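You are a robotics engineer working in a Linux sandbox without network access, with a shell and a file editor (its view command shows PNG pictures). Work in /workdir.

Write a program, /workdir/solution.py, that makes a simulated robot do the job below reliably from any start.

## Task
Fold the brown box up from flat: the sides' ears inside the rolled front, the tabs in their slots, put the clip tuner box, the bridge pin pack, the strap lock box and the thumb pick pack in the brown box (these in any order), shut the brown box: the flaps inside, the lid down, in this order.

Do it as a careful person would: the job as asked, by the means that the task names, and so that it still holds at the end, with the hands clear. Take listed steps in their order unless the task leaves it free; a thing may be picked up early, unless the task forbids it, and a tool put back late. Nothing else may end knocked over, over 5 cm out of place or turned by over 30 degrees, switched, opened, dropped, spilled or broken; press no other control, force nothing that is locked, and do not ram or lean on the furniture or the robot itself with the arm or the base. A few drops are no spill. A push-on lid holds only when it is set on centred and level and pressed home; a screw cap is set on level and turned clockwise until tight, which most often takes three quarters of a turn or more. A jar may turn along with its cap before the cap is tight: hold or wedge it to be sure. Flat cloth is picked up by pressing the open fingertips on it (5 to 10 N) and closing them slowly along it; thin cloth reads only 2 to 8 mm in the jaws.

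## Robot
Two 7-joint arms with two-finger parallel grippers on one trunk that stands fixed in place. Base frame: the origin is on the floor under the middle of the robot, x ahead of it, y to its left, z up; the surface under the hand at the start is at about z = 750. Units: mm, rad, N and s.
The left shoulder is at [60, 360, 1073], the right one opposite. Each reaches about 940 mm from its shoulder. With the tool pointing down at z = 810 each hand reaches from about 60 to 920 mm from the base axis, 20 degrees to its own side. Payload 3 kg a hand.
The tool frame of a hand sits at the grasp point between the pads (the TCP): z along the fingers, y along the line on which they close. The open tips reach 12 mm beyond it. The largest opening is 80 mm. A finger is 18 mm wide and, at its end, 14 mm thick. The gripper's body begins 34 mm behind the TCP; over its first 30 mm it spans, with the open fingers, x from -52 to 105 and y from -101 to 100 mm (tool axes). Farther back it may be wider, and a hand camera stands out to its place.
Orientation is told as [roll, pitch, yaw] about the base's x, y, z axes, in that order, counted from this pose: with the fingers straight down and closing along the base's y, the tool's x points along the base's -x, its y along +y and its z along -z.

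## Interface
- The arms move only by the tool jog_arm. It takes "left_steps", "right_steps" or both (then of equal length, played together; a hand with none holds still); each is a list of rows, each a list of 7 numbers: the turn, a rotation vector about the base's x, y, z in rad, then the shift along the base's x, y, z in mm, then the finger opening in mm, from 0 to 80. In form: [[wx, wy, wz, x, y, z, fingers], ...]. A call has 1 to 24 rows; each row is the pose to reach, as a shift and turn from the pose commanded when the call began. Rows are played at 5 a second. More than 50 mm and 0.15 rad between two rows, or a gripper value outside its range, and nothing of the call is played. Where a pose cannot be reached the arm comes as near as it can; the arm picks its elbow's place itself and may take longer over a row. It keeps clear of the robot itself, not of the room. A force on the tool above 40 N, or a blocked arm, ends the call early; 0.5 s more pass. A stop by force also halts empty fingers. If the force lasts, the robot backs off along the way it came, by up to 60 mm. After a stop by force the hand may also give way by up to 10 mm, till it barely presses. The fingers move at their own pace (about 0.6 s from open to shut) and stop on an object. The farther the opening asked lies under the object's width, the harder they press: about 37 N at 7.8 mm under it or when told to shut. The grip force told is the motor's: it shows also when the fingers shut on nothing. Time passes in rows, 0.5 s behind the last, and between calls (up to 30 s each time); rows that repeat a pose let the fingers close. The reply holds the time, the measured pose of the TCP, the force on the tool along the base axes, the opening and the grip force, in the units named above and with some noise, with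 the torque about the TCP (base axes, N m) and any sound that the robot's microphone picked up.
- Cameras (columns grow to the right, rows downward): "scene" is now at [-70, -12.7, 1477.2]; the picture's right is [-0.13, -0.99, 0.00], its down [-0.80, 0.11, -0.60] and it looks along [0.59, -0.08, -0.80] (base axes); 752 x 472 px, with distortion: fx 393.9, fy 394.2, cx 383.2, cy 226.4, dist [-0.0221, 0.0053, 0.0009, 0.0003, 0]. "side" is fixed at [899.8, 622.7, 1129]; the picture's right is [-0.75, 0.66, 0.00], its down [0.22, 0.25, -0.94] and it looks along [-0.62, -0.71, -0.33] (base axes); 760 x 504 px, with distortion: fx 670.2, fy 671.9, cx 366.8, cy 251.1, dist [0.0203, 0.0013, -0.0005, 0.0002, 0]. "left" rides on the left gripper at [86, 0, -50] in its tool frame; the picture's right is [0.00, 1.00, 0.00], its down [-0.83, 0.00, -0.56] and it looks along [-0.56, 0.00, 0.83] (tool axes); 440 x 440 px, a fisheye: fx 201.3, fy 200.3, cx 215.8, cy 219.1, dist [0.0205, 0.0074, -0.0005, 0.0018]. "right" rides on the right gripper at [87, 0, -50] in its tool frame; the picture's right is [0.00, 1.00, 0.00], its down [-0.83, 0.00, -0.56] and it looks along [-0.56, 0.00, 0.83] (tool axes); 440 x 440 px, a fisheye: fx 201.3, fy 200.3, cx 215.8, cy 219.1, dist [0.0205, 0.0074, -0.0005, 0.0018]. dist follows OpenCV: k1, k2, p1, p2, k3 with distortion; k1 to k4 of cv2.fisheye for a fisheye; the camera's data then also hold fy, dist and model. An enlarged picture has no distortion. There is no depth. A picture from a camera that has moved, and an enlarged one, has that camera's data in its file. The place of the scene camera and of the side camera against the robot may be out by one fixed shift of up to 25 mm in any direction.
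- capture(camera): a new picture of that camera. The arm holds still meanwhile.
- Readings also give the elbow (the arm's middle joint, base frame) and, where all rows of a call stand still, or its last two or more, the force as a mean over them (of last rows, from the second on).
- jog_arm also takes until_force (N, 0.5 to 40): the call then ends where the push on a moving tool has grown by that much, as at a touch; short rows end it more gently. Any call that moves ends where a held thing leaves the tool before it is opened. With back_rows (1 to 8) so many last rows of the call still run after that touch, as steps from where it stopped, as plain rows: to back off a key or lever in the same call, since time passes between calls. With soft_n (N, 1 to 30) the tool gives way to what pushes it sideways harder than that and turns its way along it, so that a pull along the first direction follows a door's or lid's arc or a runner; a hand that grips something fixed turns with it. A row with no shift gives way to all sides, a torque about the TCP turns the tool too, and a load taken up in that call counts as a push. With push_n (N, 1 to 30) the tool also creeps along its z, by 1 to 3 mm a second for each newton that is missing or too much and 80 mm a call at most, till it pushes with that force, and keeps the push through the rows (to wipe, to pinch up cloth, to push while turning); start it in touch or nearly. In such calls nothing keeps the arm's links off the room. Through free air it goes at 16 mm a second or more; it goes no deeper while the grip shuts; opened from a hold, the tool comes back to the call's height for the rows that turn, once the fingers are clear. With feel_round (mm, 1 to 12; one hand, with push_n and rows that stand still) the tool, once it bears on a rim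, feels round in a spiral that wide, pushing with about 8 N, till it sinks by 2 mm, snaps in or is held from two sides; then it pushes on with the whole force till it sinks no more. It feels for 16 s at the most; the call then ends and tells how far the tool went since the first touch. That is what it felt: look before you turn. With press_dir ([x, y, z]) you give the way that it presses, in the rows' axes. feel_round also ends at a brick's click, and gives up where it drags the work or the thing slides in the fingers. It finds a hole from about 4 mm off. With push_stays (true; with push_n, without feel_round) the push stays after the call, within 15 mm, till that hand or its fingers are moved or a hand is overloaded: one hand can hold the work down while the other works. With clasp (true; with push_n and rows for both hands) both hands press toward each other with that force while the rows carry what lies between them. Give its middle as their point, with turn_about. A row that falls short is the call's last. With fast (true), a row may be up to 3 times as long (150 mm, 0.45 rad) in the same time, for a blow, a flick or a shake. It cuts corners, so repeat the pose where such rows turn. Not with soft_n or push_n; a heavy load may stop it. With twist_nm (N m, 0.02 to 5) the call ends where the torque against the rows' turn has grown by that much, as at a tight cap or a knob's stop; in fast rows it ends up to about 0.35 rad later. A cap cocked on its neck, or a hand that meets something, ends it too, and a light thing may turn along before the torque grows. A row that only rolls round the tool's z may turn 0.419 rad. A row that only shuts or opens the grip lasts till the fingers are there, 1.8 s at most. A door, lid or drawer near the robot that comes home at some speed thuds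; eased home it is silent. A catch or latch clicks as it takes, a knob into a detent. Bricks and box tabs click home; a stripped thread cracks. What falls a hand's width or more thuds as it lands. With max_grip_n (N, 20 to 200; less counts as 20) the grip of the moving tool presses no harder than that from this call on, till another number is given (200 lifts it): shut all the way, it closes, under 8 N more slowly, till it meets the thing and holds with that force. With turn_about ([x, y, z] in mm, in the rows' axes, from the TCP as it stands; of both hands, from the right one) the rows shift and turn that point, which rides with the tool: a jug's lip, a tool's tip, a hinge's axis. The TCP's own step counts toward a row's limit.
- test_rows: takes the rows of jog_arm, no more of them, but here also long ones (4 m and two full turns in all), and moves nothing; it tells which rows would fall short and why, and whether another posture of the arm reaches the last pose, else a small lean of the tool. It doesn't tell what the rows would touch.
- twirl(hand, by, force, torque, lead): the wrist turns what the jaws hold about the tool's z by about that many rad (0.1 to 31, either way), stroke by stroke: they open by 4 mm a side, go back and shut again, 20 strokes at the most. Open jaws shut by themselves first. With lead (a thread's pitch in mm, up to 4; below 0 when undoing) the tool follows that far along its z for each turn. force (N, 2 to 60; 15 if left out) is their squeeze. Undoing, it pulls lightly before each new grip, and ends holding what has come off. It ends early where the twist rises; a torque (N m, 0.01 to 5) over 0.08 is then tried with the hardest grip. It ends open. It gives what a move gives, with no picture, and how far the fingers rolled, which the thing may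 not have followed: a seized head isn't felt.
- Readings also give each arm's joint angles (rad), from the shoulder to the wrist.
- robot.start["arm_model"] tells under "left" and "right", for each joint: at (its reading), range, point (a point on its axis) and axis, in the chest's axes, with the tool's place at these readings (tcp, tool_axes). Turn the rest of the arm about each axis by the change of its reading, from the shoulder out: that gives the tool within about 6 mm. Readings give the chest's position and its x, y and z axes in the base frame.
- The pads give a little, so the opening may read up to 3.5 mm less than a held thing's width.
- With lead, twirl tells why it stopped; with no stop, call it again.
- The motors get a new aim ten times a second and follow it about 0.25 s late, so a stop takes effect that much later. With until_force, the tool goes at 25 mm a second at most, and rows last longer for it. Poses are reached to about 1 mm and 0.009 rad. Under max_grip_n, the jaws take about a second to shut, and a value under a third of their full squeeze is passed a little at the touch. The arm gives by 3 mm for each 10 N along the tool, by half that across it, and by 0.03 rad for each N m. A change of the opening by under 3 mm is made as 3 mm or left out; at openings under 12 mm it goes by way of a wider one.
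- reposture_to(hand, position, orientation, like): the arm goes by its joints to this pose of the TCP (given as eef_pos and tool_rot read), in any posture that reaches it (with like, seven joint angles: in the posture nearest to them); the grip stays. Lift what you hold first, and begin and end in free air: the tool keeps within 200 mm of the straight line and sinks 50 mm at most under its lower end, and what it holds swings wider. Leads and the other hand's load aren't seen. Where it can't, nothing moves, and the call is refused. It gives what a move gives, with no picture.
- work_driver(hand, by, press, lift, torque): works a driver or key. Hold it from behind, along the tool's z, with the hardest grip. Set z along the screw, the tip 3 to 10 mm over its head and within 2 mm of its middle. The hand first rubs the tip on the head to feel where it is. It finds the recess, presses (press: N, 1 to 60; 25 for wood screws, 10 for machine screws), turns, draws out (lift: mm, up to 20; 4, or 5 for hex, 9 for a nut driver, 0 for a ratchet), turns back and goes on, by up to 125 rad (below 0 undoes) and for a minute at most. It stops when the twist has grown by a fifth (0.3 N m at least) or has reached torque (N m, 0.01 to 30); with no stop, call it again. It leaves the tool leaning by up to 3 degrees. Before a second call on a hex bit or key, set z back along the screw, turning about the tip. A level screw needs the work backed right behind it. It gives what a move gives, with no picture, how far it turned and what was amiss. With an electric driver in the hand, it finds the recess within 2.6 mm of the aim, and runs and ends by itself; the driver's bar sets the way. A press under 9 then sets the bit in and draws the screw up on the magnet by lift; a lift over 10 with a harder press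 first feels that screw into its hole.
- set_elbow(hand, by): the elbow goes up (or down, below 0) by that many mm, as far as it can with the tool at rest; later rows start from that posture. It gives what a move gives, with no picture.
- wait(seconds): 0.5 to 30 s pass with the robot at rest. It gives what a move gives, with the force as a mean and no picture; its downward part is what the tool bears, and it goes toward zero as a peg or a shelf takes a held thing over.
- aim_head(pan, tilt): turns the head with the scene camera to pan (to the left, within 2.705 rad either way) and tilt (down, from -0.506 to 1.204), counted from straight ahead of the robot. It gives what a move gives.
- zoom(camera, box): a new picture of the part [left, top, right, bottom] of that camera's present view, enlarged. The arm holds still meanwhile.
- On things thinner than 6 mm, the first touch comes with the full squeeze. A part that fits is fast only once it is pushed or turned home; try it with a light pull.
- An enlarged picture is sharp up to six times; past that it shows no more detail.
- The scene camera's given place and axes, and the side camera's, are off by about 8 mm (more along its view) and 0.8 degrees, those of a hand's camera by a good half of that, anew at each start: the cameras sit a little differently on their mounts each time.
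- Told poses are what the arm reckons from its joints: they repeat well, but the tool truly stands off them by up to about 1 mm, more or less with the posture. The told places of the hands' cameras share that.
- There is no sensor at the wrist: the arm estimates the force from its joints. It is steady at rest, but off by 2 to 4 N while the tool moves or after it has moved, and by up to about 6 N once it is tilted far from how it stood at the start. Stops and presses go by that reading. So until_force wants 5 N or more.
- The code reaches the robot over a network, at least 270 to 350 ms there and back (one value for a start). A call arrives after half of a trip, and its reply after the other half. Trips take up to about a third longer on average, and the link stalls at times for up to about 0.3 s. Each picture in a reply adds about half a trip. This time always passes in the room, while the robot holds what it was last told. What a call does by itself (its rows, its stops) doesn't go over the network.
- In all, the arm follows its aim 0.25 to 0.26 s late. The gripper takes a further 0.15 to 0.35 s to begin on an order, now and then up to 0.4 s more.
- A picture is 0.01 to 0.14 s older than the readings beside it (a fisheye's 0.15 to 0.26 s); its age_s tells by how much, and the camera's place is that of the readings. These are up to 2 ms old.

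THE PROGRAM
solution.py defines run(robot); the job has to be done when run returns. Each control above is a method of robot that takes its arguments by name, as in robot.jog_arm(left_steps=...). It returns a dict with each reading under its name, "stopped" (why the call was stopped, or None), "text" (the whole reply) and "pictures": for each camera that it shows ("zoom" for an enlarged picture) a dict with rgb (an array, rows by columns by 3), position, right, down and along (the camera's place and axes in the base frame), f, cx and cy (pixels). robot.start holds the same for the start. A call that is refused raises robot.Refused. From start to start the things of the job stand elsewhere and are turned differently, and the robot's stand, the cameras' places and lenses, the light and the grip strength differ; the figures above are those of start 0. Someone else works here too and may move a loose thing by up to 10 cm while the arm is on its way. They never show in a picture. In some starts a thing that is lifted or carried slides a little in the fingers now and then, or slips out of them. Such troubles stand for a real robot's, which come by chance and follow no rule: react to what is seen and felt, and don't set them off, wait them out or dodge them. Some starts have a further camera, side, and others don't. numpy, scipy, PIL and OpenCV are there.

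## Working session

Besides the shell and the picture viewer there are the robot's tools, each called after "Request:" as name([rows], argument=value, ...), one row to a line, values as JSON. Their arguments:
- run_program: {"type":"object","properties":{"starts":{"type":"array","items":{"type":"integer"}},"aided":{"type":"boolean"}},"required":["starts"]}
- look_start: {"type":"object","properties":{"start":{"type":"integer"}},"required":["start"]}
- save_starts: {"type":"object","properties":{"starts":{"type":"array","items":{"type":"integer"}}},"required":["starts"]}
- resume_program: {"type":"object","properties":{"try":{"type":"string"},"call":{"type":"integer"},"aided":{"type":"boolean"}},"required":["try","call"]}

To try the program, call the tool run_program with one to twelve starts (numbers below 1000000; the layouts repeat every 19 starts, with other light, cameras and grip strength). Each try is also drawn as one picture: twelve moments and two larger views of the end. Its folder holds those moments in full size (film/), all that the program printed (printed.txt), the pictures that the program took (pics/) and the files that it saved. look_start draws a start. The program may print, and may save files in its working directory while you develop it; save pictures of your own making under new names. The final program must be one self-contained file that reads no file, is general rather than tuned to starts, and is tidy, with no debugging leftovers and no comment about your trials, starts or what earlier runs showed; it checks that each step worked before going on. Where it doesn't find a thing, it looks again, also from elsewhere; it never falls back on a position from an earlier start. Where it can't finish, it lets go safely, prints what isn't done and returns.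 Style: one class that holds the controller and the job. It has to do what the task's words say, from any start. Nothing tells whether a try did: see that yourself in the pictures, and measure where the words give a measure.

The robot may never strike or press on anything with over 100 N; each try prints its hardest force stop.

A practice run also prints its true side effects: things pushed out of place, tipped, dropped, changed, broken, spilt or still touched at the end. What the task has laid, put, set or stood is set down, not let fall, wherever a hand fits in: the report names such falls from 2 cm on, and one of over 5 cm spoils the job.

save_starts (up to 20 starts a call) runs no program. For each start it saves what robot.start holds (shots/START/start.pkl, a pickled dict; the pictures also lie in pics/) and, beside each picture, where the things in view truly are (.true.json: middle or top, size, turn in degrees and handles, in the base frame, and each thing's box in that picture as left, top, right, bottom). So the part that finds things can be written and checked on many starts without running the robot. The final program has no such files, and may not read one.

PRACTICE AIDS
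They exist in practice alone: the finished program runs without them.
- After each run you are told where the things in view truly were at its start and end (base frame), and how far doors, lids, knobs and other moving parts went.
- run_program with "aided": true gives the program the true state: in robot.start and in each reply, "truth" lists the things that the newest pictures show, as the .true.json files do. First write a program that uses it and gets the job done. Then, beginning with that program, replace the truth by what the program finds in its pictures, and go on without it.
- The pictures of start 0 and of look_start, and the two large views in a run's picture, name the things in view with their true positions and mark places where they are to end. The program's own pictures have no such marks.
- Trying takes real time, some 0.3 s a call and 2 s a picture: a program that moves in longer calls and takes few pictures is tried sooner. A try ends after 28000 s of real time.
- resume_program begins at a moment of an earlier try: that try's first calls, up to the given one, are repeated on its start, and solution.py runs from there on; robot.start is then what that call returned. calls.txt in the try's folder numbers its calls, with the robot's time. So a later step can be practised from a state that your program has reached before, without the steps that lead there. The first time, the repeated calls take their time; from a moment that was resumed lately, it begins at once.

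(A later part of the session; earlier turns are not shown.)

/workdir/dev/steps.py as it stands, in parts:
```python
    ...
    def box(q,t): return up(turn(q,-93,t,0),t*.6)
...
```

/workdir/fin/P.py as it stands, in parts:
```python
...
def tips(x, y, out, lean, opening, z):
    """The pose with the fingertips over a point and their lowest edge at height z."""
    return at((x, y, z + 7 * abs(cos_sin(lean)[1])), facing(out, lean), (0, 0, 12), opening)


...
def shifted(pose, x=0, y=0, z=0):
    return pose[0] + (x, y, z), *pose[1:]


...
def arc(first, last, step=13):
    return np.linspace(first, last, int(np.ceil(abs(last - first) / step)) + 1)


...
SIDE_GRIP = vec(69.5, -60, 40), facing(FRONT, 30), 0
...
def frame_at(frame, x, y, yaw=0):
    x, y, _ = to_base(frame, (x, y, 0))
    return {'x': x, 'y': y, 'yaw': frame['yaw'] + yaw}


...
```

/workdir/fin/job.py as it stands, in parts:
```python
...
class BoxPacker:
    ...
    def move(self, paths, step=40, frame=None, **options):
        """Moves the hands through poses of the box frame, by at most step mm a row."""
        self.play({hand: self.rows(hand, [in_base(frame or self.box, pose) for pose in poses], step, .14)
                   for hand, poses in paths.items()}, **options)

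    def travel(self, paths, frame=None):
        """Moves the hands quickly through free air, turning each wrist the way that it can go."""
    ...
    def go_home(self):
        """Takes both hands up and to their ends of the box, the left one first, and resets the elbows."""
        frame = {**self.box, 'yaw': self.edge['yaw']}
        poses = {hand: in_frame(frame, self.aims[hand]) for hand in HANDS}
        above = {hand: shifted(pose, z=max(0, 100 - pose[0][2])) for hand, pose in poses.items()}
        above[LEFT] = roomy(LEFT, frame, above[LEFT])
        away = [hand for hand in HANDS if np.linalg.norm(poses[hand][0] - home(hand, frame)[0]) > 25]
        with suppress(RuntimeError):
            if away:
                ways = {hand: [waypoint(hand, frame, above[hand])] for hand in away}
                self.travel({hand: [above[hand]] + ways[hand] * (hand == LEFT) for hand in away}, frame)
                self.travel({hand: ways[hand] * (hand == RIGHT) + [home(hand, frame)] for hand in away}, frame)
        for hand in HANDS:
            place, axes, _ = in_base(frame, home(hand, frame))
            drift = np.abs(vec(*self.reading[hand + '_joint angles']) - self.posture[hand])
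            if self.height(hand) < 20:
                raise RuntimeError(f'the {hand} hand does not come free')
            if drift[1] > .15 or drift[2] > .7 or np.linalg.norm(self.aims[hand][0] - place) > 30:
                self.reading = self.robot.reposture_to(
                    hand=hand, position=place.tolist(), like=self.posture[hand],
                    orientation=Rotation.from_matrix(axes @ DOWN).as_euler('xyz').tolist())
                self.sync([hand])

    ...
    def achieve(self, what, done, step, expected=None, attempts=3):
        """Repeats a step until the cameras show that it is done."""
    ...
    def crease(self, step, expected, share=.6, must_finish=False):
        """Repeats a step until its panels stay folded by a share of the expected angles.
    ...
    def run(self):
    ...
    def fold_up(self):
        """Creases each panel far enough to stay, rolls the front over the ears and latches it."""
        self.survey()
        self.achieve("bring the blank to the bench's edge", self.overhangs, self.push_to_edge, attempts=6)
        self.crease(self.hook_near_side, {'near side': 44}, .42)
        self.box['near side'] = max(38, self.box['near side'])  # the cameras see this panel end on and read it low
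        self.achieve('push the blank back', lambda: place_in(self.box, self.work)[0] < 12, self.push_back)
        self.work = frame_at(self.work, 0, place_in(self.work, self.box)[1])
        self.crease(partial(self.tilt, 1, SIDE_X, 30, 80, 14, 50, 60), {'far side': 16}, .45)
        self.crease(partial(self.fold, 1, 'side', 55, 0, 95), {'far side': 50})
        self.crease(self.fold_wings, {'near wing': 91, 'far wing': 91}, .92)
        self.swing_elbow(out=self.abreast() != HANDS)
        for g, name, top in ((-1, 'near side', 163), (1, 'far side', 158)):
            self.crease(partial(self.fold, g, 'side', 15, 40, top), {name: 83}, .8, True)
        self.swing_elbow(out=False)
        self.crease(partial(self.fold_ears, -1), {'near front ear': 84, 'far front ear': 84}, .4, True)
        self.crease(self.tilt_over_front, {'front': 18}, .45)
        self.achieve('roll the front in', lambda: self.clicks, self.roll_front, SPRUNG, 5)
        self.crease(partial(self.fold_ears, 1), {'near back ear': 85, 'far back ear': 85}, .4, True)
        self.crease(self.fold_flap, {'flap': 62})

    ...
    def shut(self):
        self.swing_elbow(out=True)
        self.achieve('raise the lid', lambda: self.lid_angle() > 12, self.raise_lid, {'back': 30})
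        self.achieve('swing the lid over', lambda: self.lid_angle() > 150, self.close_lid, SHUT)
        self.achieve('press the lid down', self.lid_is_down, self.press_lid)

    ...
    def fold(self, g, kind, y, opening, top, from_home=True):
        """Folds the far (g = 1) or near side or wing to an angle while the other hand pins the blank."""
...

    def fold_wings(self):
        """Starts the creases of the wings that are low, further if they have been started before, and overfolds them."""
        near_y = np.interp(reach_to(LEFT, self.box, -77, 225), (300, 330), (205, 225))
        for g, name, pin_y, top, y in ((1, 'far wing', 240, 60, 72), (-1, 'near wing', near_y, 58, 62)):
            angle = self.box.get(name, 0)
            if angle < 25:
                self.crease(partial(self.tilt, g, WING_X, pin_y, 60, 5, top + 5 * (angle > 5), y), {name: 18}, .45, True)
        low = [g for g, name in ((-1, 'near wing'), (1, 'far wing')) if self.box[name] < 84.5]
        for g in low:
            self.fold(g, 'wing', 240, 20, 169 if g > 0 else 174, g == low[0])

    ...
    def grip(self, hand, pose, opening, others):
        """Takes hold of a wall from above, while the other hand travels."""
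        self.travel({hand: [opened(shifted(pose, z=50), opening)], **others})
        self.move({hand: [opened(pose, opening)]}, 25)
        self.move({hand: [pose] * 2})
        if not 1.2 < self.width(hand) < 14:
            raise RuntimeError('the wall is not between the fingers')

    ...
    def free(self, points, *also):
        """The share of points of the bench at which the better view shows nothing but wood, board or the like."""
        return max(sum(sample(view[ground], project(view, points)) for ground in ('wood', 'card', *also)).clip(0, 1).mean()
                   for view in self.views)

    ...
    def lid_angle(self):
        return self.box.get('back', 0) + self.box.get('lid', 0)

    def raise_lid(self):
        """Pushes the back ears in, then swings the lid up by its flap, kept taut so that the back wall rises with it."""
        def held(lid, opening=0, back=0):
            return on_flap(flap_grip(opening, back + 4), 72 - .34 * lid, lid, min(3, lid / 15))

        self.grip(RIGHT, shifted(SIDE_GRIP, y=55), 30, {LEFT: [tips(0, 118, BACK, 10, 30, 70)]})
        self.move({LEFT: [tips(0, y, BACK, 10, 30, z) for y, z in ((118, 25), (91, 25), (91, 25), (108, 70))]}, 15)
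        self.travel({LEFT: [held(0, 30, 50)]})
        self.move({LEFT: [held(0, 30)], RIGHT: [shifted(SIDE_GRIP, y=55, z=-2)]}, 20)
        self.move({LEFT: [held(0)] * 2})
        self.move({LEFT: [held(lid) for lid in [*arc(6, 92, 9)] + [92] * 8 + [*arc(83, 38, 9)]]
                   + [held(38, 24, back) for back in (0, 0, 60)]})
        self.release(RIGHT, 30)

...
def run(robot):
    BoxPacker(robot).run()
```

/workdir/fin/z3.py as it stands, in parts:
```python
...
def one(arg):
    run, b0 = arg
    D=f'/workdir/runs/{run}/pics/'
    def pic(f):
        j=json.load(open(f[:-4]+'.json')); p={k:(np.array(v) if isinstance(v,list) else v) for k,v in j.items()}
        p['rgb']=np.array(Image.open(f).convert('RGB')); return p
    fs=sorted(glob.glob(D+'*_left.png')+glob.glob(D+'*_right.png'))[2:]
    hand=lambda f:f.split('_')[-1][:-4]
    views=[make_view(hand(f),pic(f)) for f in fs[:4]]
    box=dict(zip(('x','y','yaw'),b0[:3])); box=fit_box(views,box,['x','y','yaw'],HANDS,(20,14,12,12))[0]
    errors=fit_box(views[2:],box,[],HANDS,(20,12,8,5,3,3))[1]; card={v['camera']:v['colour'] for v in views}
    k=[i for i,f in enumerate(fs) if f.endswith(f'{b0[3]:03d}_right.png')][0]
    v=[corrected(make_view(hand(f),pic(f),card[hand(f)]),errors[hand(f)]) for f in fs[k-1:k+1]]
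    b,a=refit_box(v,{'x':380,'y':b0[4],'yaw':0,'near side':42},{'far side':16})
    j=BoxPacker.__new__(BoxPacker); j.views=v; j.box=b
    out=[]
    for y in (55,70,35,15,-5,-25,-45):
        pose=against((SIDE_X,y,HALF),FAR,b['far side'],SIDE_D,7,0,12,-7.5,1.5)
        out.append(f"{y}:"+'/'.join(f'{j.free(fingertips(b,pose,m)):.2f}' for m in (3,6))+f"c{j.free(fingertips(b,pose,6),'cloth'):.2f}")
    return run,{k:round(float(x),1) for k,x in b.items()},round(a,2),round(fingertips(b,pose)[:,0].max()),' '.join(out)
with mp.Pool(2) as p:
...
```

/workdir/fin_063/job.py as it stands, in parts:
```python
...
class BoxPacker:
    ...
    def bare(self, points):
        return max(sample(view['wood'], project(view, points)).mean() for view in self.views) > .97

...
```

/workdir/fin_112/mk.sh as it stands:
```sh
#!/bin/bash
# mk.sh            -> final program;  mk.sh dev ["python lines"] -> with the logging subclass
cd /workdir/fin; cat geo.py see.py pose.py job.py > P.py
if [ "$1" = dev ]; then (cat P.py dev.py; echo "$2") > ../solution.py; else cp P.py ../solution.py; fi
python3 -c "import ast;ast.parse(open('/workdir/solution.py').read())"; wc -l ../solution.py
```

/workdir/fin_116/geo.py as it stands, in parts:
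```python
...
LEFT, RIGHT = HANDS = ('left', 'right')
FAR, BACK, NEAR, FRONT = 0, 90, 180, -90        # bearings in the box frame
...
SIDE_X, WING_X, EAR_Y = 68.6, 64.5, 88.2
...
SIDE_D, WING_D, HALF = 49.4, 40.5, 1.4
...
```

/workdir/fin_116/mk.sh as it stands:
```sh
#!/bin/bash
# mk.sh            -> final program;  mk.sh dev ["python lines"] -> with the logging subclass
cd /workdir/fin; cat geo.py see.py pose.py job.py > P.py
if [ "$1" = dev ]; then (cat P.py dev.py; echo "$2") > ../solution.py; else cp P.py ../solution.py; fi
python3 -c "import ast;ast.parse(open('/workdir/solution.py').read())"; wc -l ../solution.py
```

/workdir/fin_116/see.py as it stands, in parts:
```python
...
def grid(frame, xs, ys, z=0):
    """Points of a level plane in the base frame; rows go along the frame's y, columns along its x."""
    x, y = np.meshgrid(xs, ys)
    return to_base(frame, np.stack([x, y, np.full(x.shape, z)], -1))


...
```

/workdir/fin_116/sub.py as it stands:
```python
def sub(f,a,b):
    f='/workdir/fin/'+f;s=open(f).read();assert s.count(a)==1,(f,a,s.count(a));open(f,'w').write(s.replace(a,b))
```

```bash
cd /workdir/fin; cat > z5.py <<'EOF'
from sub import sub
sub('job.py', """        self.crease(partial(self.fold, 1, 'side', 55, 0, 95), {'far side': 50})
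""", """        self.crease(self.raise_far_side, {'far side': 50})
""")
sub('job.py', '''    def fold_wings(self):
''', '''    def raise_far_side(self):
        """Folds the far side further up from where the fingers find the bench behind it bare."""
        def cost(y):
            patch = grid(frame_at(self.box, SIDE_X + SIDE_D, y), arc(12, 36, 3), arc(-20, 20, 3))
            return abs(y - 55) / 1500 - self.free(patch, 'cloth') - .1 * self.free(patch)

        self.fold(1, 'side', min(range(55, -50, -10), key=cost), 0, 95)

    def fold_wings(self):
''')
sub('job.py', """        self.achieve('raise the lid', lambda: self.lid_angle() > 12, self.raise_lid, {'back': 30})
""", """        with suppress(RuntimeError):
            self.achieve('raise the lid fully', lambda: self.lid_angle() > 24, self.raise_lid, {'back': 30}, 2)
        self.achieve('raise the lid', lambda: self.lid_angle() > 12, self.raise_lid, {'back': 30}, 1)
""")
sub('job.py', """        self.grip(RIGHT, shifted(SIDE_GRIP, y=55), 30, {LEFT: [tips(0, 118, BACK, 10, 30, 70)]})
        self.move({LEFT: [tips(0, y, BACK, 10, 30, z) for y, z in ((118, 25), (91, 25), (91, 25), (108, 70))]}, 15)
        self.travel({LEFT: [held(0, 30, 50)]})
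        self.move({LEFT: [held(0, 30)], RIGHT: [shifted(SIDE_GRIP, y=55, z=-2)]}, 20)
        self.move({LEFT: [held(0)] * 2})
        self.move({LEFT: [held(lid) for lid in [*arc(6, 92, 9)] + [92] * 8 + [*arc(83, 38, 9)]]
""", """        first = self.lid_angle() * (self.lid_angle() > 5)
        self.grip(RIGHT, shifted(SIDE_GRIP, y=55), 30, {} if first else {LEFT: [tips(0, 118, BACK, 10, 30, 70)]})
        if not first:
            self.move({LEFT: [tips(0, y, BACK, 10, 30, z) for y, z in ((118, 25), (91, 25), (91, 25), (108, 70))]}, 15)
        self.travel({LEFT: [held(first, 30, 50)]})
        self.move({LEFT: [held(first, 30)], RIGHT: [shifted(SIDE_GRIP, y=55, z=-2)]}, 20)
        self.move({LEFT: [held(first)] * 2})
        self.move({LEFT: [held(lid) for lid in [*arc(first + 6, 92, 9)] + [92] * 8 + [*arc(83, 38, 9)]]
""")
EOF
python3 z5.py; ./mk.sh; grep -n "^SIDE_D\|SIDE_D," geo.py | head -2; grep -n -A4 "^def grid" geo.py see.py
python3 - <<'EOF'
s=open('z3.py').read()
a=s.index("    out=[]"); b=s.index("    return run,")
s=s[:a]+'''    out=[]; j.fold=lambda g,k,y,*a: out.append(f'CHOSEN {y} |'); j.raise_far_side()
    for y in range(55,-50,-10):
        patch = grid(frame_at(b, SIDE_X + SIDE_D, y), arc(12, 36, 3), arc(-20, 20, 3))
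        out.append(f"{y}:{j.free(patch,'cloth'):.2f}/{j.free(patch):.2f}")
    return run,round(b['x']),round(b['y']),round(a,2),' '.join(out)
with mp.Pool(2) as p:
    for r in p.imap(one,[('120_start271',(330,4,-17,107,-44)),('120_start283',(345,21,-21,125,-44)),('120_start290',(330,4,-17,107,-44)),('117_start252',(330,4,-17,107,-44)),('116_start245',(345,21,-21,107,-44)),('120_start276',(371,-71,18,110,-40))]): print(*r)
'''
open('z6.py','w').write(s)
EOF
python3 z6.py
```

```text
1634 ../solution.py
23:SIDE_D, WING_D, HALF = 49.4, 40.5, 1.4
see.py:164:def grid(frame, xs, ys, z=0):
see.py-165-    """Points of a level plane in the base frame; rows go along the frame's y, columns along its x."""
see.py-166-    x, y = np.meshgrid(xs, ys)
see.py-167-    return to_base(frame, np.stack([x, y, np.full(x.shape, z)], -1))
see.py-168-
120_start271 376 -42 0.73 CHOSEN -5 | 55:0.74/0.74 45:0.67/0.67 35:0.64/0.64 25:0.73/0.73 15:0.83/0.83 5:0.93/0.93 -5:1.00/1.00 -15:0.97/0.97 -25:0.87/0.74 -35:0.87/0.51 -45:0.86/0.29
120_start283 378 -46 0.71 CHOSEN -5 | 55:0.64/0.64 45:0.58/0.58 35:0.58/0.58 25:0.70/0.70 15:0.84/0.84 5:0.98/0.98 -5:1.00/1.00 -15:0.87/0.83 -25:0.86/0.59 -35:0.86/0.36 -45:0.86/0.13
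120_start290 380 -41 0.76 CHOSEN -15 | 55:0.64/0.64 45:0.55/0.55 35:0.48/0.48 25:0.56/0.56 15:0.70/0.70 5:0.85/0.85 -5:0.99/0.99 -15:1.00/1.00 -25:0.91/0.80 -35:0.91/0.57 -45:0.91/0.33
117_start252 375 -40 0.71 CHOSEN -15 | 55:0.89/0.89 45:0.81/0.81 35:0.74/0.74 25:0.69/0.69 15:0.77/0.77 5:0.87/0.87 -5:0.97/0.97 -15:1.00/1.00 -25:1.00/1.00 -35:0.91/0.84 -45:0.91/0.60
116_start245 372 -42 0.78 CHOSEN -5 | 55:0.89/0.89 45:0.81/0.81 35:0.75/0.75 25:0.81/0.81 15:0.88/0.88 5:0.97/0.97 -5:1.00/1.00 -15:0.93/0.93 -25:0.86/0.76 -35:0.84/0.55 -45:0.83/0.35
120_start276 374 -41 0.74 CHOSEN 55 | 55:1.00/1.00 45:0.99/0.99 35:0.97/0.97 25:0.91/0.91 15:0.87/0.87 5:0.83/0.83 -5:0.76/0.76 -15:0.70/0.70 -25:0.71/0.71 -35:0.79/0.79 -45:0.89/0.89
```

```bash
cd /workdir/fin; python3 - <<'EOF'
from sub import sub
sub('job.py', "min(range(55, -50, -10), key=cost)", "min(range(55, -30, -10), key=cost)")
EOF
./mk.sh; cat > z7.py <<'EOF'
import ksim, multiprocessing as mp
from ksim import *
class D2(Dry):
    Y=55
    def raise_far_side(s): s.fold(1,'side',s.Y,0,95)
    def look(s,e):
        if e=={'back':30} and not hasattr(s,'low'): s.low=1; e={'back':19}; s.robot.tag='again'
        super().look(e)
    def raise_lid(s):
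        if s.lid_angle(): s.robot.tag='again'
        super().raise_lid()
    def pack(s): pass
def go(a):
    n,y=a; j=D2(n); j.Y=y
    with suppress(KeyError): j.run()
    return f'{n} y={y} back={j.box.get("back")} '+' || '.join(t+': '+' '.join(f'{k}={v[0]}' for k,v in d.items()) for t,d in j.robot.stat.items() if t in ('far side50','again') or t.startswith('raise'))
with mp.Pool(2) as p:
    for r in p.imap(go,[(5,55),(5,-25),(17,-15),(9,55),(9,-25),(0,-25),(16,55),(16,-25)]): print(r,flush=True)
EOF
timeout 100 python3 z7.py; python3 -m pyflakes ../solution.py 2>/dev/null | head; awk 'length>135' ../solution.py | wc -l
```

```text
1634 ../solution.py
5 y=55 back=90 far side50: arms=73 l=0.29 r=0.34 own=133 err=1 sing=0.84 || raise lid full30: arms=30 l=0.27 r=0.47 own=126 err=1 sing=0.35 || again: arms=30 l=0.27 r=0.47 own=124 err=1 sing=0.41
5 y=-25 back=90 far side50: arms=73 l=0.29 r=0.35 own=133 err=0 sing=0.82 || raise lid full30: arms=30 l=0.27 r=0.47 own=126 err=1 sing=0.35 || again: arms=30 l=0.27 r=0.47 own=124 err=1 sing=0.41
17 y=-15 back=90 far side50: arms=73 l=0.29 r=0.35 own=133 err=0 sing=0.82 || raise lid full30: arms=30 l=0.27 r=0.47 own=126 err=1 sing=0.35 || again: arms=30 l=0.27 r=0.46 own=124 err=1 sing=0.41
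9 y=55 back=90 far side50: arms=73 l=0.21 r=0.32 own=308 err=1 sing=0.82 || raise lid full30: arms=28 l=0.43 r=0.32 own=272 err=1 sing=0.68 || again: arms=27 l=0.61 r=0.34 own=272 err=1 sing=0.67
9 y=-25 back=90 far side50: arms=73 l=0.15 r=0.37 own=288 err=1 sing=0.8 || raise lid full30: arms=28 l=0.43 r=0.32 own=272 err=1 sing=0.68 || again: arms=27 l=0.61 r=0.34 own=272 err=1 sing=0.67
0 y=-25 back=90 far side50: arms=73 l=0.23 r=0.46 own=183 err=1 sing=0.73 || raise lid full30: arms=30 l=0.46 r=0.45 own=170 err=1 sing=0.49 || again: arms=30 l=0.49 r=0.47 own=170 err=1 sing=0.54
16 y=55 back=90 far side50: arms=8 l=0.43 r=0.3 own=136 err=1 sing=0.83 || raise lid full30: arms=30 l=0.27 r=0.28 own=96 err=1 sing=0.26 || again: arms=30 l=0.43 r=0.28 own=96 err=0 sing=0.26
16 y=-25 back=90 far side50: arms=8 l=0.43 r=0.3 own=136 err=1 sing=0.8 || raise lid full30: arms=30 l=0.27 r=0.28 own=96 err=1 sing=0.26 || again: arms=30 l=0.43 r=0.28 own=96 err=0 sing=0.26
2
```

Request:
run_program(starts=[275,277,278,279,280,281,282,284,285,295,302,309], aided=false)

```text
start 275: the program ran to its end; ended at 642 s after 290 calls; force stops 0; side effects: none; picture: runs/121_start275/film.png
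truly, at the start (base frame, mm): brown box middle [602.0, -53.0, 751.0], turned -11.0 degrees; clip tuner box middle [561.0, -379.0, 759.0], turned -51.0 degrees; brown box inside top [602.0, -51.0, 753.0], turned -11.0 degrees; bridge pin pack middle [575.0, 362.0, 758.0], turned -77.0 degrees; strap lock box middle [705.0, -387.0, 759.0], turned 65.0 degrees; thumb pick pack middle [694.0, 354.0, 758.0], turned -164.0 degrees; brown box left lid wing middle [562.0, 190.0, 751.0], turned to 0.0 degrees (shut 90.0, open 0.0); brown box inner wall middle [570.0, -223.0, 751.0], turned to 0.0 degrees (shut 90.0, open 0.0); brown box wall top middle [575.0, -196.0, 751.0], turned to -0.0 degrees (shut 90.0, open 0.0); brown box left back ear middle [531.0, 79.0, 751.0], turned to 0.0 degrees (shut 90.0, open 0.0); brown box front wall middle [580.0, -168.0, 751.0], turned to -0.0 degrees (shut 90.0, open 0.0); brown box lid middle [644.0, 171.0, 751.0], turned to 0.0 degrees (shut 90.0, open 0.0); brown box left front ear middle [488.0, -151.0, 751.0], turned to -0.0 degrees (shut 90.0, open 0.0); brown box back wall middle [624.0, 62.0, 751.0], turned to -0.0 degrees (shut 90.0, open 0.0); brown box right front ear middle [673.0, -186.0, 751.0], turned to -0.0 degrees (shut 90.0, open 0.0); brown box lid flap middle [664.0, 276.0, 751.0], turned to 0.0 degrees (shut 90.0, open 0.0)
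truly, at the end (base frame, mm): brown box middle [565.0, -62.0, 751.0], turned 1.0 degrees; clip tuner box middle [545.0, -94.0, 762.0], turned -179.0 degrees; brown box inside top [565.0, -60.0, 753.0], turned 1.0 degrees; bridge pin pack middle [601.0, -88.0, 761.0], turned -90.0 degrees; strap lock box middle [592.0, -20.0, 762.0], turned 2.0 degrees; thumb pick pack middle [532.0, -25.0, 761.0], turned -90.0 degrees; brown box wall top middle [566.0, -150.0, 802.0], turned to 88.3 degrees (shut 90.0, open 0.0); brown box right front ear middle [606.0, -150.0, 777.0], turned to 89.6 degrees (shut 90.0, open 0.0); brown box front wall middle [566.0, -153.0, 777.0], turned to 89.4 degrees (shut 90.0, open 0.0); brown box inner wall middle [566.0, -146.0, 777.0], turned to 90.9 degrees (shut 90.0, open 0.0); brown box lid flap middle [566.0, -142.0, 775.0], turned to 85.8 degrees (shut 90.0, open 0.0); brown box left front ear middle [526.0, -150.0, 777.0], turned to 89.6 degrees (shut 90.0, open 0.0); brown box lid middle [565.0, -55.0, 799.0], turned to 94.0 degrees (shut 90.0, open 0.0); brown box right side middle [634.0, -61.0, 777.0], turned to 90.0 degrees (shut 90.0, open 0.0); brown box right lid wing middle [630.0, -57.0, 779.0], turned to 89.5 degrees (shut 90.0, open 0.0); brown box left lid wing middle [502.0, -58.0, 779.0], turned to 93.4 degrees (shut 90.0, open 0.0)
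truly, parts that move: brown box left lid wing turns from 90 (shut) to 0 (open) degrees: 0 at the start, -0.1 to 172 on the way, 93.4 at the end; brown box inner wall turns from 90 (shut) to 0 (open) degrees: 0 at the start, 0 to 104.5 on the way, 90.9 at the end; brown box wall top turns from 90 (shut) to 0 (open) degrees: -0 at the start, -0 to 98.1 on the way, 88.3 at the end; brown box left back ear turns from 90 (shut) to 0 (open) degrees: 0 at the start, -71.8 to 172 on the way, 89.9 at the end; brown box front wall turns from 90 (shut) to 0 (open) degrees: -0 at the start, -0.1 to 90.5 on the way, 89.4 at the end; brown box lid turns from 90 (shut) to 0 (open) degrees: 0 at the start, -3.4 to 94 on the way, 94 at the end; brown box left front ear turns from 90 (shut) to 0 (open) degrees: -0 at the start, -71.9 to 155 on the way, 89.6 at the end; brown box back wall turns from 90 (shut) to 0 (open) degrees: -0 at the start, -0 to 90.5 on the way, 87.9 at the end

start 277: the program ran to its end; ended at 941 s after 444 calls; force stops 0; side effects: none; picture: runs/121_start277/film.png
truly, at the start (base frame, mm): brown box middle [483.0, -132.0, 751.0], turned -11.0 degrees; clip tuner box middle [414.0, -395.0, 759.0], turned -79.0 degrees; brown box inside top [483.0, -130.0, 753.0], turned -11.0 degrees; bridge pin pack middle [387.0, 321.0, 758.0], turned -129.0 degrees; strap lock box middle [546.0, -351.0, 759.0], turned -97.0 degrees; thumb pick pack middle [489.0, 282.0, 758.0], turned -132.0 degrees; brown box inner wall middle [450.0, -302.0, 751.0], turned to -0.0 degrees (shut 90.0, open 0.0); brown box wall top middle [455.0, -274.0, 751.0], turned to -0.0 degrees (shut 90.0, open 0.0); brown box front wall middle [461.0, -247.0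, 751.0], turned to -0.0 degrees (shut 90.0, open 0.0); brown box right front ear middle [553.0, -265.0, 751.0], turned to 0.0 degrees (shut 90.0, open 0.0); cross screwdriver middle [645.0, 220.0, 765.0], turned -97.0 degrees; brown box lid flap middle [546.0, 197.0, 751.0], turned to 0.0 degrees (shut 90.0, open 0.0); brown box left front ear middle [368.0, -230.0, 752.0], turned to -0.0 degrees (shut 90.0, open 0.0); brown box lid middle [526.0, 92.0, 751.0], turned to -0.0 degrees (shut 90.0, open 0.0); brown box right lid wing middle [609.0, 80.0, 751.0], turned to -0.0 degrees (shut 90.0, open 0.0); largest hex key middle [727.0, 230.0, 765.0], turned to -0.0 degrees (shut 0.0, open 180.0)
truly, at the end (base frame, mm): brown box middle [466.0, -116.0, 751.0], turned 0.0 degrees; clip tuner box middle [442.0, -148.0, 762.0], turned 0.0 degrees; brown box inside top [466.0, -114.0, 753.0], turned 0.0 degrees; bridge pin pack middle [500.0, -143.0, 761.0], turned -90.0 degrees; strap lock box middle [490.0, -75.0, 762.0], turned -180.0 degrees; thumb pick pack middle [430.0, -79.0, 761.0], turned -90.0 degrees; brown box wall top middle [466.0, -204.0, 802.0], turned to 88.4 degrees (shut 90.0, open 0.0); brown box right front ear middle [505.0, -204.0, 777.0], turned to 89.6 degrees (shut 90.0, open 0.0); brown box front wall middle [466.0, -207.0, 777.0], turned to 89.4 degrees (shut 90.0, open 0.0); brown box inner wall middle [466.0, -200.0, 777.0], turned to 90.7 degrees (shut 90.0, open 0.0); brown box lid flap middle [466.0, -196.0, 776.0], turned to 86.9 degrees (shut 90.0, open 0.0); brown box left front ear middle [426.0, -204.0, 777.0], turned to 89.6 degrees (shut 90.0, open 0.0); cross screwdriver middle [645.0, 220.0, 765.0], turned -97.0 degrees;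 brown box lid middle [466.0, -109.0, 799.0], turned to 93.1 degrees (shut 90.0, open 0.0); brown box right side middle [535.0, -116.0, 777.0], turned to 89.8 degrees (shut 90.0, open 0.0); brown box right lid wing middle [530.0, -112.0, 779.0], turned to 89.6 degrees (shut 90.0, open 0.0)
truly, parts that move: brown box inner wall turns from 90 (shut) to 0 (open) degrees: -0 at the start, -0 to 104.1 on the way, 90.7 at the end; brown box wall top turns from 90 (shut) to 0 (open) degrees: -0 at the start, -0 to 97.9 on the way, 88.4 at the end; brown box front wall turns from 90 (shut) to 0 (open) degrees: -0 at the start, -0.1 to 90.5 on the way, 89.4 at the end; brown box right front ear turns from 90 (shut) to 0 (open) degrees: 0 at the start, -59.5 to 90.1 on the way, 89.6 at the end; brown box lid flap turns from 90 (shut) to 0 (open) degrees: 0 at the start, 0 to 117.5 on the way, 86.9 at the end; brown box left front ear turns from 90 (shut) to 0 (open) degrees: -0 at the start, -73.4 to 154.6 on the way, 89.6 at the end; brown box lid turns from 90 (shut) to 0 (open) degrees: -0 at the start, -2.2 to 93.1 on the way, 93.1 at the end; brown box right lid wing turns from 90 (shut) to 0 (open) degrees: -0 at the start, -0.1 to 172 on the way, 89.6 at the end
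Trouble while trying to clear the way: the clip tuner box has moved

start 278: the program ran to its end; ended at 763 s after 342 calls; force stops 1, the hardest at 43 N; side effects: none; picture: runs/121_start278/film.png
truly, at the start (base frame, mm): brown box middle [420.0, -62.0, 751.0], turned 22.0 degrees; clip tuner box middle [366.0, -329.0, 759.0], turned -98.0 degrees; brown box inside top [419.0, -61.0, 753.0], turned 22.0 degrees; bridge pin pack middle [402.0, 389.0, 758.0], turned -78.0 degrees; strap lock box middle [443.0, -328.0, 759.0], turned -145.0 degrees; thumb pick pack middle [488.0, 381.0, 758.0], turned 160.0 degrees; cross screwdriver middle [595.0, 270.0, 765.0], turned -97.0 degrees; largest hex key middle [677.0, 280.0, 765.0], turned to -0.0 degrees (shut 0.0, open 180.0); second hex key middle [683.0, 286.0, 765.0], turned to -0.0 degrees (shut 0.0, open 180.0); third hex key middle [687.0, 291.0, 765.0], turned to -0.0 degrees (shut 0.0, open 180.0); folding hex key set middle [685.0, 280.0, 761.0], turned -78.0 degrees; smallest hex key middle [691.0, 297.0, 765.0], turned to -0.0 degrees (shut 0.0, open 180.0); microfibre cloth middle [687.0, -252.0, 753.0], its own corners [[552.0, -140.0, 753.0], [573.0, -378.0, 754.0], [814.0, -359.0, 753.0], [793.0, -121.0, 753.0]], 100% lying open; brown box right lid wing middle [411.0, 184.0, 751.0], turned to 0.0 degrees (shut 90.0, open 0.0); brown box inner wall middle [485.0, -223.0, 751.0], turned to 0.0 degrees (shut 90.0, open 0.0); felt polishing block middle [680.0, 120.0, 763.0], turned -18.0 degrees
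truly, at the end (base frame, mm): brown box middle [436.0, -84.0, 751.0], turned 0.0 degrees; clip tuner box middle [412.0, -116.0, 762.0], turned 179.0 degrees; brown box inside top [436.0, -82.0, 753.0], turned 0.0 degrees; bridge pin pack middle [472.0, -110.0, 761.0], turned -91.0 degrees; strap lock box middle [461.0, -41.0, 762.0], turned -179.0 degrees; thumb pick pack middle [403.0, -47.0, 761.0], turned -90.0 degrees; brown box wall top middle [437.0, -172.0, 802.0], turned to 88.7 degrees (shut 90.0, open 0.0); brown box right front ear middle [477.0, -172.0, 777.0], turned to 89.6 degrees (shut 90.0, open 0.0); brown box front wall middle [437.0, -176.0, 777.0], turned to 89.4 degrees (shut 90.0, open 0.0); brown box inner wall middle [437.0, -169.0, 777.0], turned to 90.5 degrees (shut 90.0, open 0.0); brown box lid flap middle [437.0, -164.0, 775.0], turned to 86.3 degrees (shut 90.0, open 0.0); brown box left front ear middle [397.0, -173.0, 777.0], turned to 89.6 degrees (shut 90.0, open 0.0); cross screwdriver middle [595.0, 270.0, 765.0], turned -97.0 degrees; brown box lid middle [436.0, -77.0, 799.0], turned to 93.6 degrees (shut 90.0, open 0.0); brown box right side middle [505.0, -84.0, 777.0], turned to 89.9 degrees (shut 90.0, open 0.0); brown box right lid wing middle [501.0, -80.0, 779.0], turned to 89.8 degrees (shut 90.0, open 0.0)
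truly, parts that move: largest hex key turns from 0 (shut) to 180 (open) degrees: -0 at the start, -0 to -0 on the way, -0 at the end; second hex key turns from 0 (shut) to 180 (open) degrees: -0 at the start, -0 to -0 on the way, -0 at the end; third hex key turns from 0 (shut) to 180 (open) degrees: -0 at the start, -0 to -0 on the way, -0 at the end; smallest hex key turns from 0 (shut) to 180 (open) degrees: -0 at the start, -0 to -0 on the way, -0 at the end; brown box right lid wing turns from 90 (shut) to 0 (open) degrees: 0 at the start, -0.1 to 171.9 on the way, 89.8 at the end; brown box inner wall turns from 90 (shut) to 0 (open) degrees: 0 at the start, 0 to 109.5 on the way, 90.5 at the end; brown box wall top turns from 90 (shut) to 0 (open) degrees: -0 at the start, -0 to 98.1 on the way, 88.7 at the end; brown box front wall turns from 90 (shut) to 0 (open) degrees: -0 at the start, -0.1 to 90.5 on the way, 89.4 at the end
Trouble while trying to clear the way: the strap lock box slipped out
Trouble while trying to fold the near side: stopped in row 15 (right hand): the force on the tool passed its limit at 43 N (the readings are from after the stop); the commanded pose is now the measured one

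start 279: the program ran to its end; ended at 818 s after 390 calls; force stops 0; side effects: none; picture: runs/121_start279/film.png
truly, at the start (base frame, mm): brown box middle [484.0, -3.0, 751.0], turned -16.0 degrees; clip tuner box middle [422.0, -279.0, 759.0], turned -117.0 degrees; brown box inside top [484.0, -1.0, 753.0], turned -16.0 degrees; bridge pin pack middle [376.0, 395.0, 758.0], turned -102.0 degrees; strap lock box middle [545.0, -337.0, 759.0], turned -34.0 degrees; thumb pick pack middle [379.0, 243.0, 758.0], turned -132.0 degrees; brown box right front ear middle [541.0, -142.0, 751.0], turned to 0.0 degrees (shut 90.0, open 0.0); microfibre cloth middle [737.0, -252.0, 753.0], its own corners [[602.0, -140.0, 753.0], [623.0, -378.0, 754.0], [864.0, -359.0, 753.0], [843.0, -121.0, 753.0]], 100% lying open; brown box left lid wing middle [467.0, 243.0, 751.0], turned to 0.0 degrees (shut 90.0, open 0.0); brown box lid middle [547.0, 216.0, 751.0], turned to 0.0 degrees (shut 90.0, open 0.0); brown box lid flap middle [577.0, 319.0, 751.0], turned to 0.0 degrees (shut 90.0, open 0.0); brown box inner wall middle [435.0, -169.0, 751.0], turned to -0.0 degrees (shut 90.0, open 0.0); cross screwdriver middle [645.0, 270.0, 765.0], turned -97.0 degrees; brown box wall top middle [443.0, -143.0, 751.0], turned to -0.0 degrees (shut 90.0, open 0.0); brown box front wall middle [451.0, -115.0, 751.0], turned to -0.0 degrees (shut 90.0, open 0.0); brown box right lid wing middle [629.0, 196.0, 751.0], turned to -0.0 degrees (shut 90.0, open 0.0)
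truly, at the end (base frame, mm): brown box middle [462.0, -111.0, 751.0], turned 1.0 degrees; clip tuner box middle [438.0, -143.0, 762.0], turned 180.0 degrees; brown box inside top [462.0, -109.0, 753.0], turned 1.0 degrees; bridge pin pack middle [500.0, -137.0, 761.0], turned -89.0 degrees; strap lock box middle [485.0, -69.0, 762.0], turned 0.0 degrees; thumb pick pack middle [430.0, -76.0, 761.0], turned -88.0 degrees; brown box wall top middle [463.0, -199.0, 802.0], turned to 87.7 degrees (shut 90.0, open 0.0); brown box right front ear middle [503.0, -198.0, 777.0], turned to 89.6 degrees (shut 90.0, open 0.0); brown box front wall middle [463.0, -202.0, 777.0], turned to 89.4 degrees (shut 90.0, open 0.0); brown box inner wall middle [463.0, -195.0, 777.0], turned to 91.5 degrees (shut 90.0, open 0.0); brown box lid flap middle [463.0, -191.0, 775.0], turned to 85.8 degrees (shut 90.0, open 0.0); brown box left front ear middle [423.0, -199.0, 777.0], turned to 89.6 degrees (shut 90.0, open 0.0); cross screwdriver middle [645.0, 270.0, 765.0], turned -97.0 degrees; brown box lid middle [462.0, -104.0, 799.0], turned to 94.0 degrees (shut 90.0, open 0.0); brown box right side middle [531.0, -110.0, 777.0], turned to 89.6 degrees (shut 90.0, open 0.0); brown box right lid wing middle [526.0, -106.0, 779.0], turned to 89.8 degrees (shut 90.0, open 0.0)
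truly, parts that move: brown box right front ear turns from 90 (shut) to 0 (open) degrees: 0 at the start, -59.5 to 90 on the way, 89.6 at the end; brown box left lid wing turns from 90 (shut) to 0 (open) degrees: 0 at the start, 0 to 172 on the way, 93.8 at the end; brown box lid turns from 90 (shut) to 0 (open) degrees: 0 at the start, -2.3 to 94 on the way, 94 at the end; brown box lid flap turns from 90 (shut) to 0 (open) degrees: 0 at the start, 0 to 118.9 on the way, 85.8 at the end; brown box inner wall turns from 90 (shut) to 0 (open) degrees: -0 at the start, -0 to 108.1 on the way, 91.5 at the end; brown box wall top turns from 90 (shut) to 0 (open) degrees: -0 at the start, -0 to 98 on the way, 87.7 at the end; brown box front wall turns from 90 (shut) to 0 (open) degrees: -0 at the start, -0.1 to 90.5 on the way, 89.4 at the end; brown box right lid wing turns from 90 (shut) to 0 (open) degrees: -0 at the start, -0.1 to 171.4 on the way, 89.8 at the end

start 280: the program ran to its end; ended at 774 s after 350 calls; force stops 2, the hardest at 41 N; side effects: none; picture: runs/121_start280/film.png
truly, at the start (base frame, mm): brown box middle [407.0, -157.0, 751.0], turned 22.0 degrees; clip tuner box middle [381.0, -415.0, 759.0], turned -102.0 degrees; brown box inside top [407.0, -155.0, 753.0], turned 22.0 degrees; bridge pin pack middle [408.0, 244.0, 758.0], turned -83.0 degrees; strap lock box middle [508.0, -412.0, 759.0], turned -11.0 degrees; thumb pick pack middle [488.0, 210.0, 758.0], turned -82.0 degrees; brown box inner wall middle [473.0, -317.0, 751.0], turned to 0.0 degrees (shut 90.0, open 0.0); brown box wall top middle [462.0, -291.0, 751.0], turned to -0.0 degrees (shut 90.0, open 0.0); brown box front wall middle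 [451.0, -265.0, 751.0], turned to -0.0 degrees (shut 90.0, open 0.0); brown box left front ear middle [365.0, -301.0, 751.0], turned to -0.0 degrees (shut 90.0, open 0.0); felt polishing block middle [680.0, 20.0, 763.0], turned -18.0 degrees; felt oiling block middle [662.0, -70.0, 763.0], turned 18.0 degrees; brown box right front ear middle [539.0, -230.0, 751.0], turned to -0.0 degrees (shut 90.0, open 0.0); largest hex key middle [676.0, 181.0, 765.0], turned to -0.0 degrees (shut 0.0, open 180.0); second hex key middle [682.0, 186.0, 765.0], turned to -0.0 degrees (shut 0.0, open 180.0); third hex key middle [687.0, 192.0, 765.0], turned to -0.0 degrees (shut 0.0, open 180.0)
truly, at the end (base frame, mm): brown box middle [433.0, -88.0, 751.0], turned 0.0 degrees; clip tuner box middle [411.0, -120.0, 762.0], turned 179.0 degrees; brown box inside top [433.0, -87.0, 753.0], turned 0.0 degrees; bridge pin pack middle [466.0, -115.0, 761.0], turned -90.0 degrees; strap lock box middle [455.0, -46.0, 762.0], turned -1.0 degrees; thumb pick pack middle [400.0, -51.0, 761.0], turned -89.0 degrees; brown box wall top middle [433.0, -177.0, 802.0], turned to 88.3 degrees (shut 90.0, open 0.0); brown box right front ear middle [473.0, -177.0, 776.0], turned to 89.6 degrees (shut 90.0, open 0.0); brown box front wall middle [433.0, -180.0, 777.0], turned to 89.4 degrees (shut 90.0, open 0.0); brown box inner wall middle [433.0, -173.0, 777.0], turned to 90.9 degrees (shut 90.0, open 0.0); brown box lid flap middle [433.0, -169.0, 775.0], turned to 86.1 degrees (shut 90.0, open 0.0); brown box left front ear middle [393.0, -177.0, 777.0], turned to 89.6 degrees (shut 90.0, open 0.0); rusty stripped screw middle [609.0, 319.0, 753.0], turned 39.0 degrees; brown box lid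 middle [433.0, -82.0, 799.0], turned to 93.7 degrees (shut 90.0, open 0.0); cross screwdriver middle [595.0, 170.0, 765.0], turned -97.0 degrees; brown box right side middle [502.0, -88.0, 777.0], turned to 90.1 degrees (shut 90.0, open 0.0)
truly, parts that move: brown box inner wall turns from 90 (shut) to 0 (open) degrees: 0 at the start, 0 to 104.2 on the way, 90.9 at the end; brown box wall top turns from 90 (shut) to 0 (open) degrees: -0 at the start, -0 to 98 on the way, 88.3 at the end; brown box front wall turns from 90 (shut) to 0 (open) degrees: -0 at the start, -0.1 to 90.5 on the way, 89.4 at the end; brown box left front ear turns from 90 (shut) to 0 (open) degrees: -0 at the start, -70.5 to 155.3 on the way, 89.6 at the end; brown box right front ear turns from 90 (shut) to 0 (open) degrees: -0 at the start, -60.7 to 90 on the way, 89.6 at the end; largest hex key turns from 0 (shut) to 180 (open) degrees: -0 at the start, -0 to -0 on the way, -0 at the end; second hex key turns from 0 (shut) to 180 (open) degrees: -0 at the start, -0 to -0 on the way, -0 at the end; third hex key turns from 0 (shut) to 180 (open) degrees: -0 at the start, -0 to -0 on the way, -0 at the end
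Trouble while trying to fold the near side: stopped in row 15 (right hand): the force on the tool passed its limit at 41 N (the readings are from after the stop); the commanded pose is now the measured one

start 281: the program ran to its end; ended at 712 s after 327 calls; force stops 0; side effects: none; picture: runs/121_start281/film.png
truly, at the start (base frame, mm): brown box middle [527.0, -47.0, 751.0], turned 13.0 degrees; clip tuner box middle [432.0, -263.0, 759.0], turned -83.0 degrees; brown box inside top [527.0, -46.0, 753.0], turned 13.0 degrees; bridge pin pack middle [434.0, 388.0, 758.0], turned 17.0 degrees; strap lock box middle [591.0, -343.0, 759.0], turned -127.0 degrees; thumb pick pack middle [574.0, 342.0, 758.0], turned -75.0 degrees; brown box inner wall middle [566.0, -216.0, 751.0], turned to 0.0 degrees (shut 90.0, open 0.0); brown box wall top middle [560.0, -189.0, 751.0], turned to -0.0 degrees (shut 90.0, open 0.0); brown box left front ear middle [462.0, -183.0, 751.0], turned to -0.0 degrees (shut 90.0, open 0.0); brown box front wall middle [554.0, -161.0, 751.0], turned to -0.0 degrees (shut 90.0, open 0.0); brown box right front ear middle [645.0, -141.0, 751.0], turned to -0.0 degrees (shut 90.0, open 0.0); brown box left side middle [436.0, -68.0, 751.0], turned to -0.0 degrees (shut 90.0, open 0.0); brown box right lid wing middle [558.0, 197.0, 751.0], turned to 0.0 degrees (shut 90.0, open 0.0); cross screwdriver middle [695.0, 270.0, 765.0], turned -97.0 degrees; brown box lid flap middle [453.0, 279.0, 751.0], turned to 0.0 degrees (shut 90.0, open 0.0); brown box lid middle [477.0, 175.0, 751.0], turned to 0.0 degrees (shut 90.0, open 0.0)
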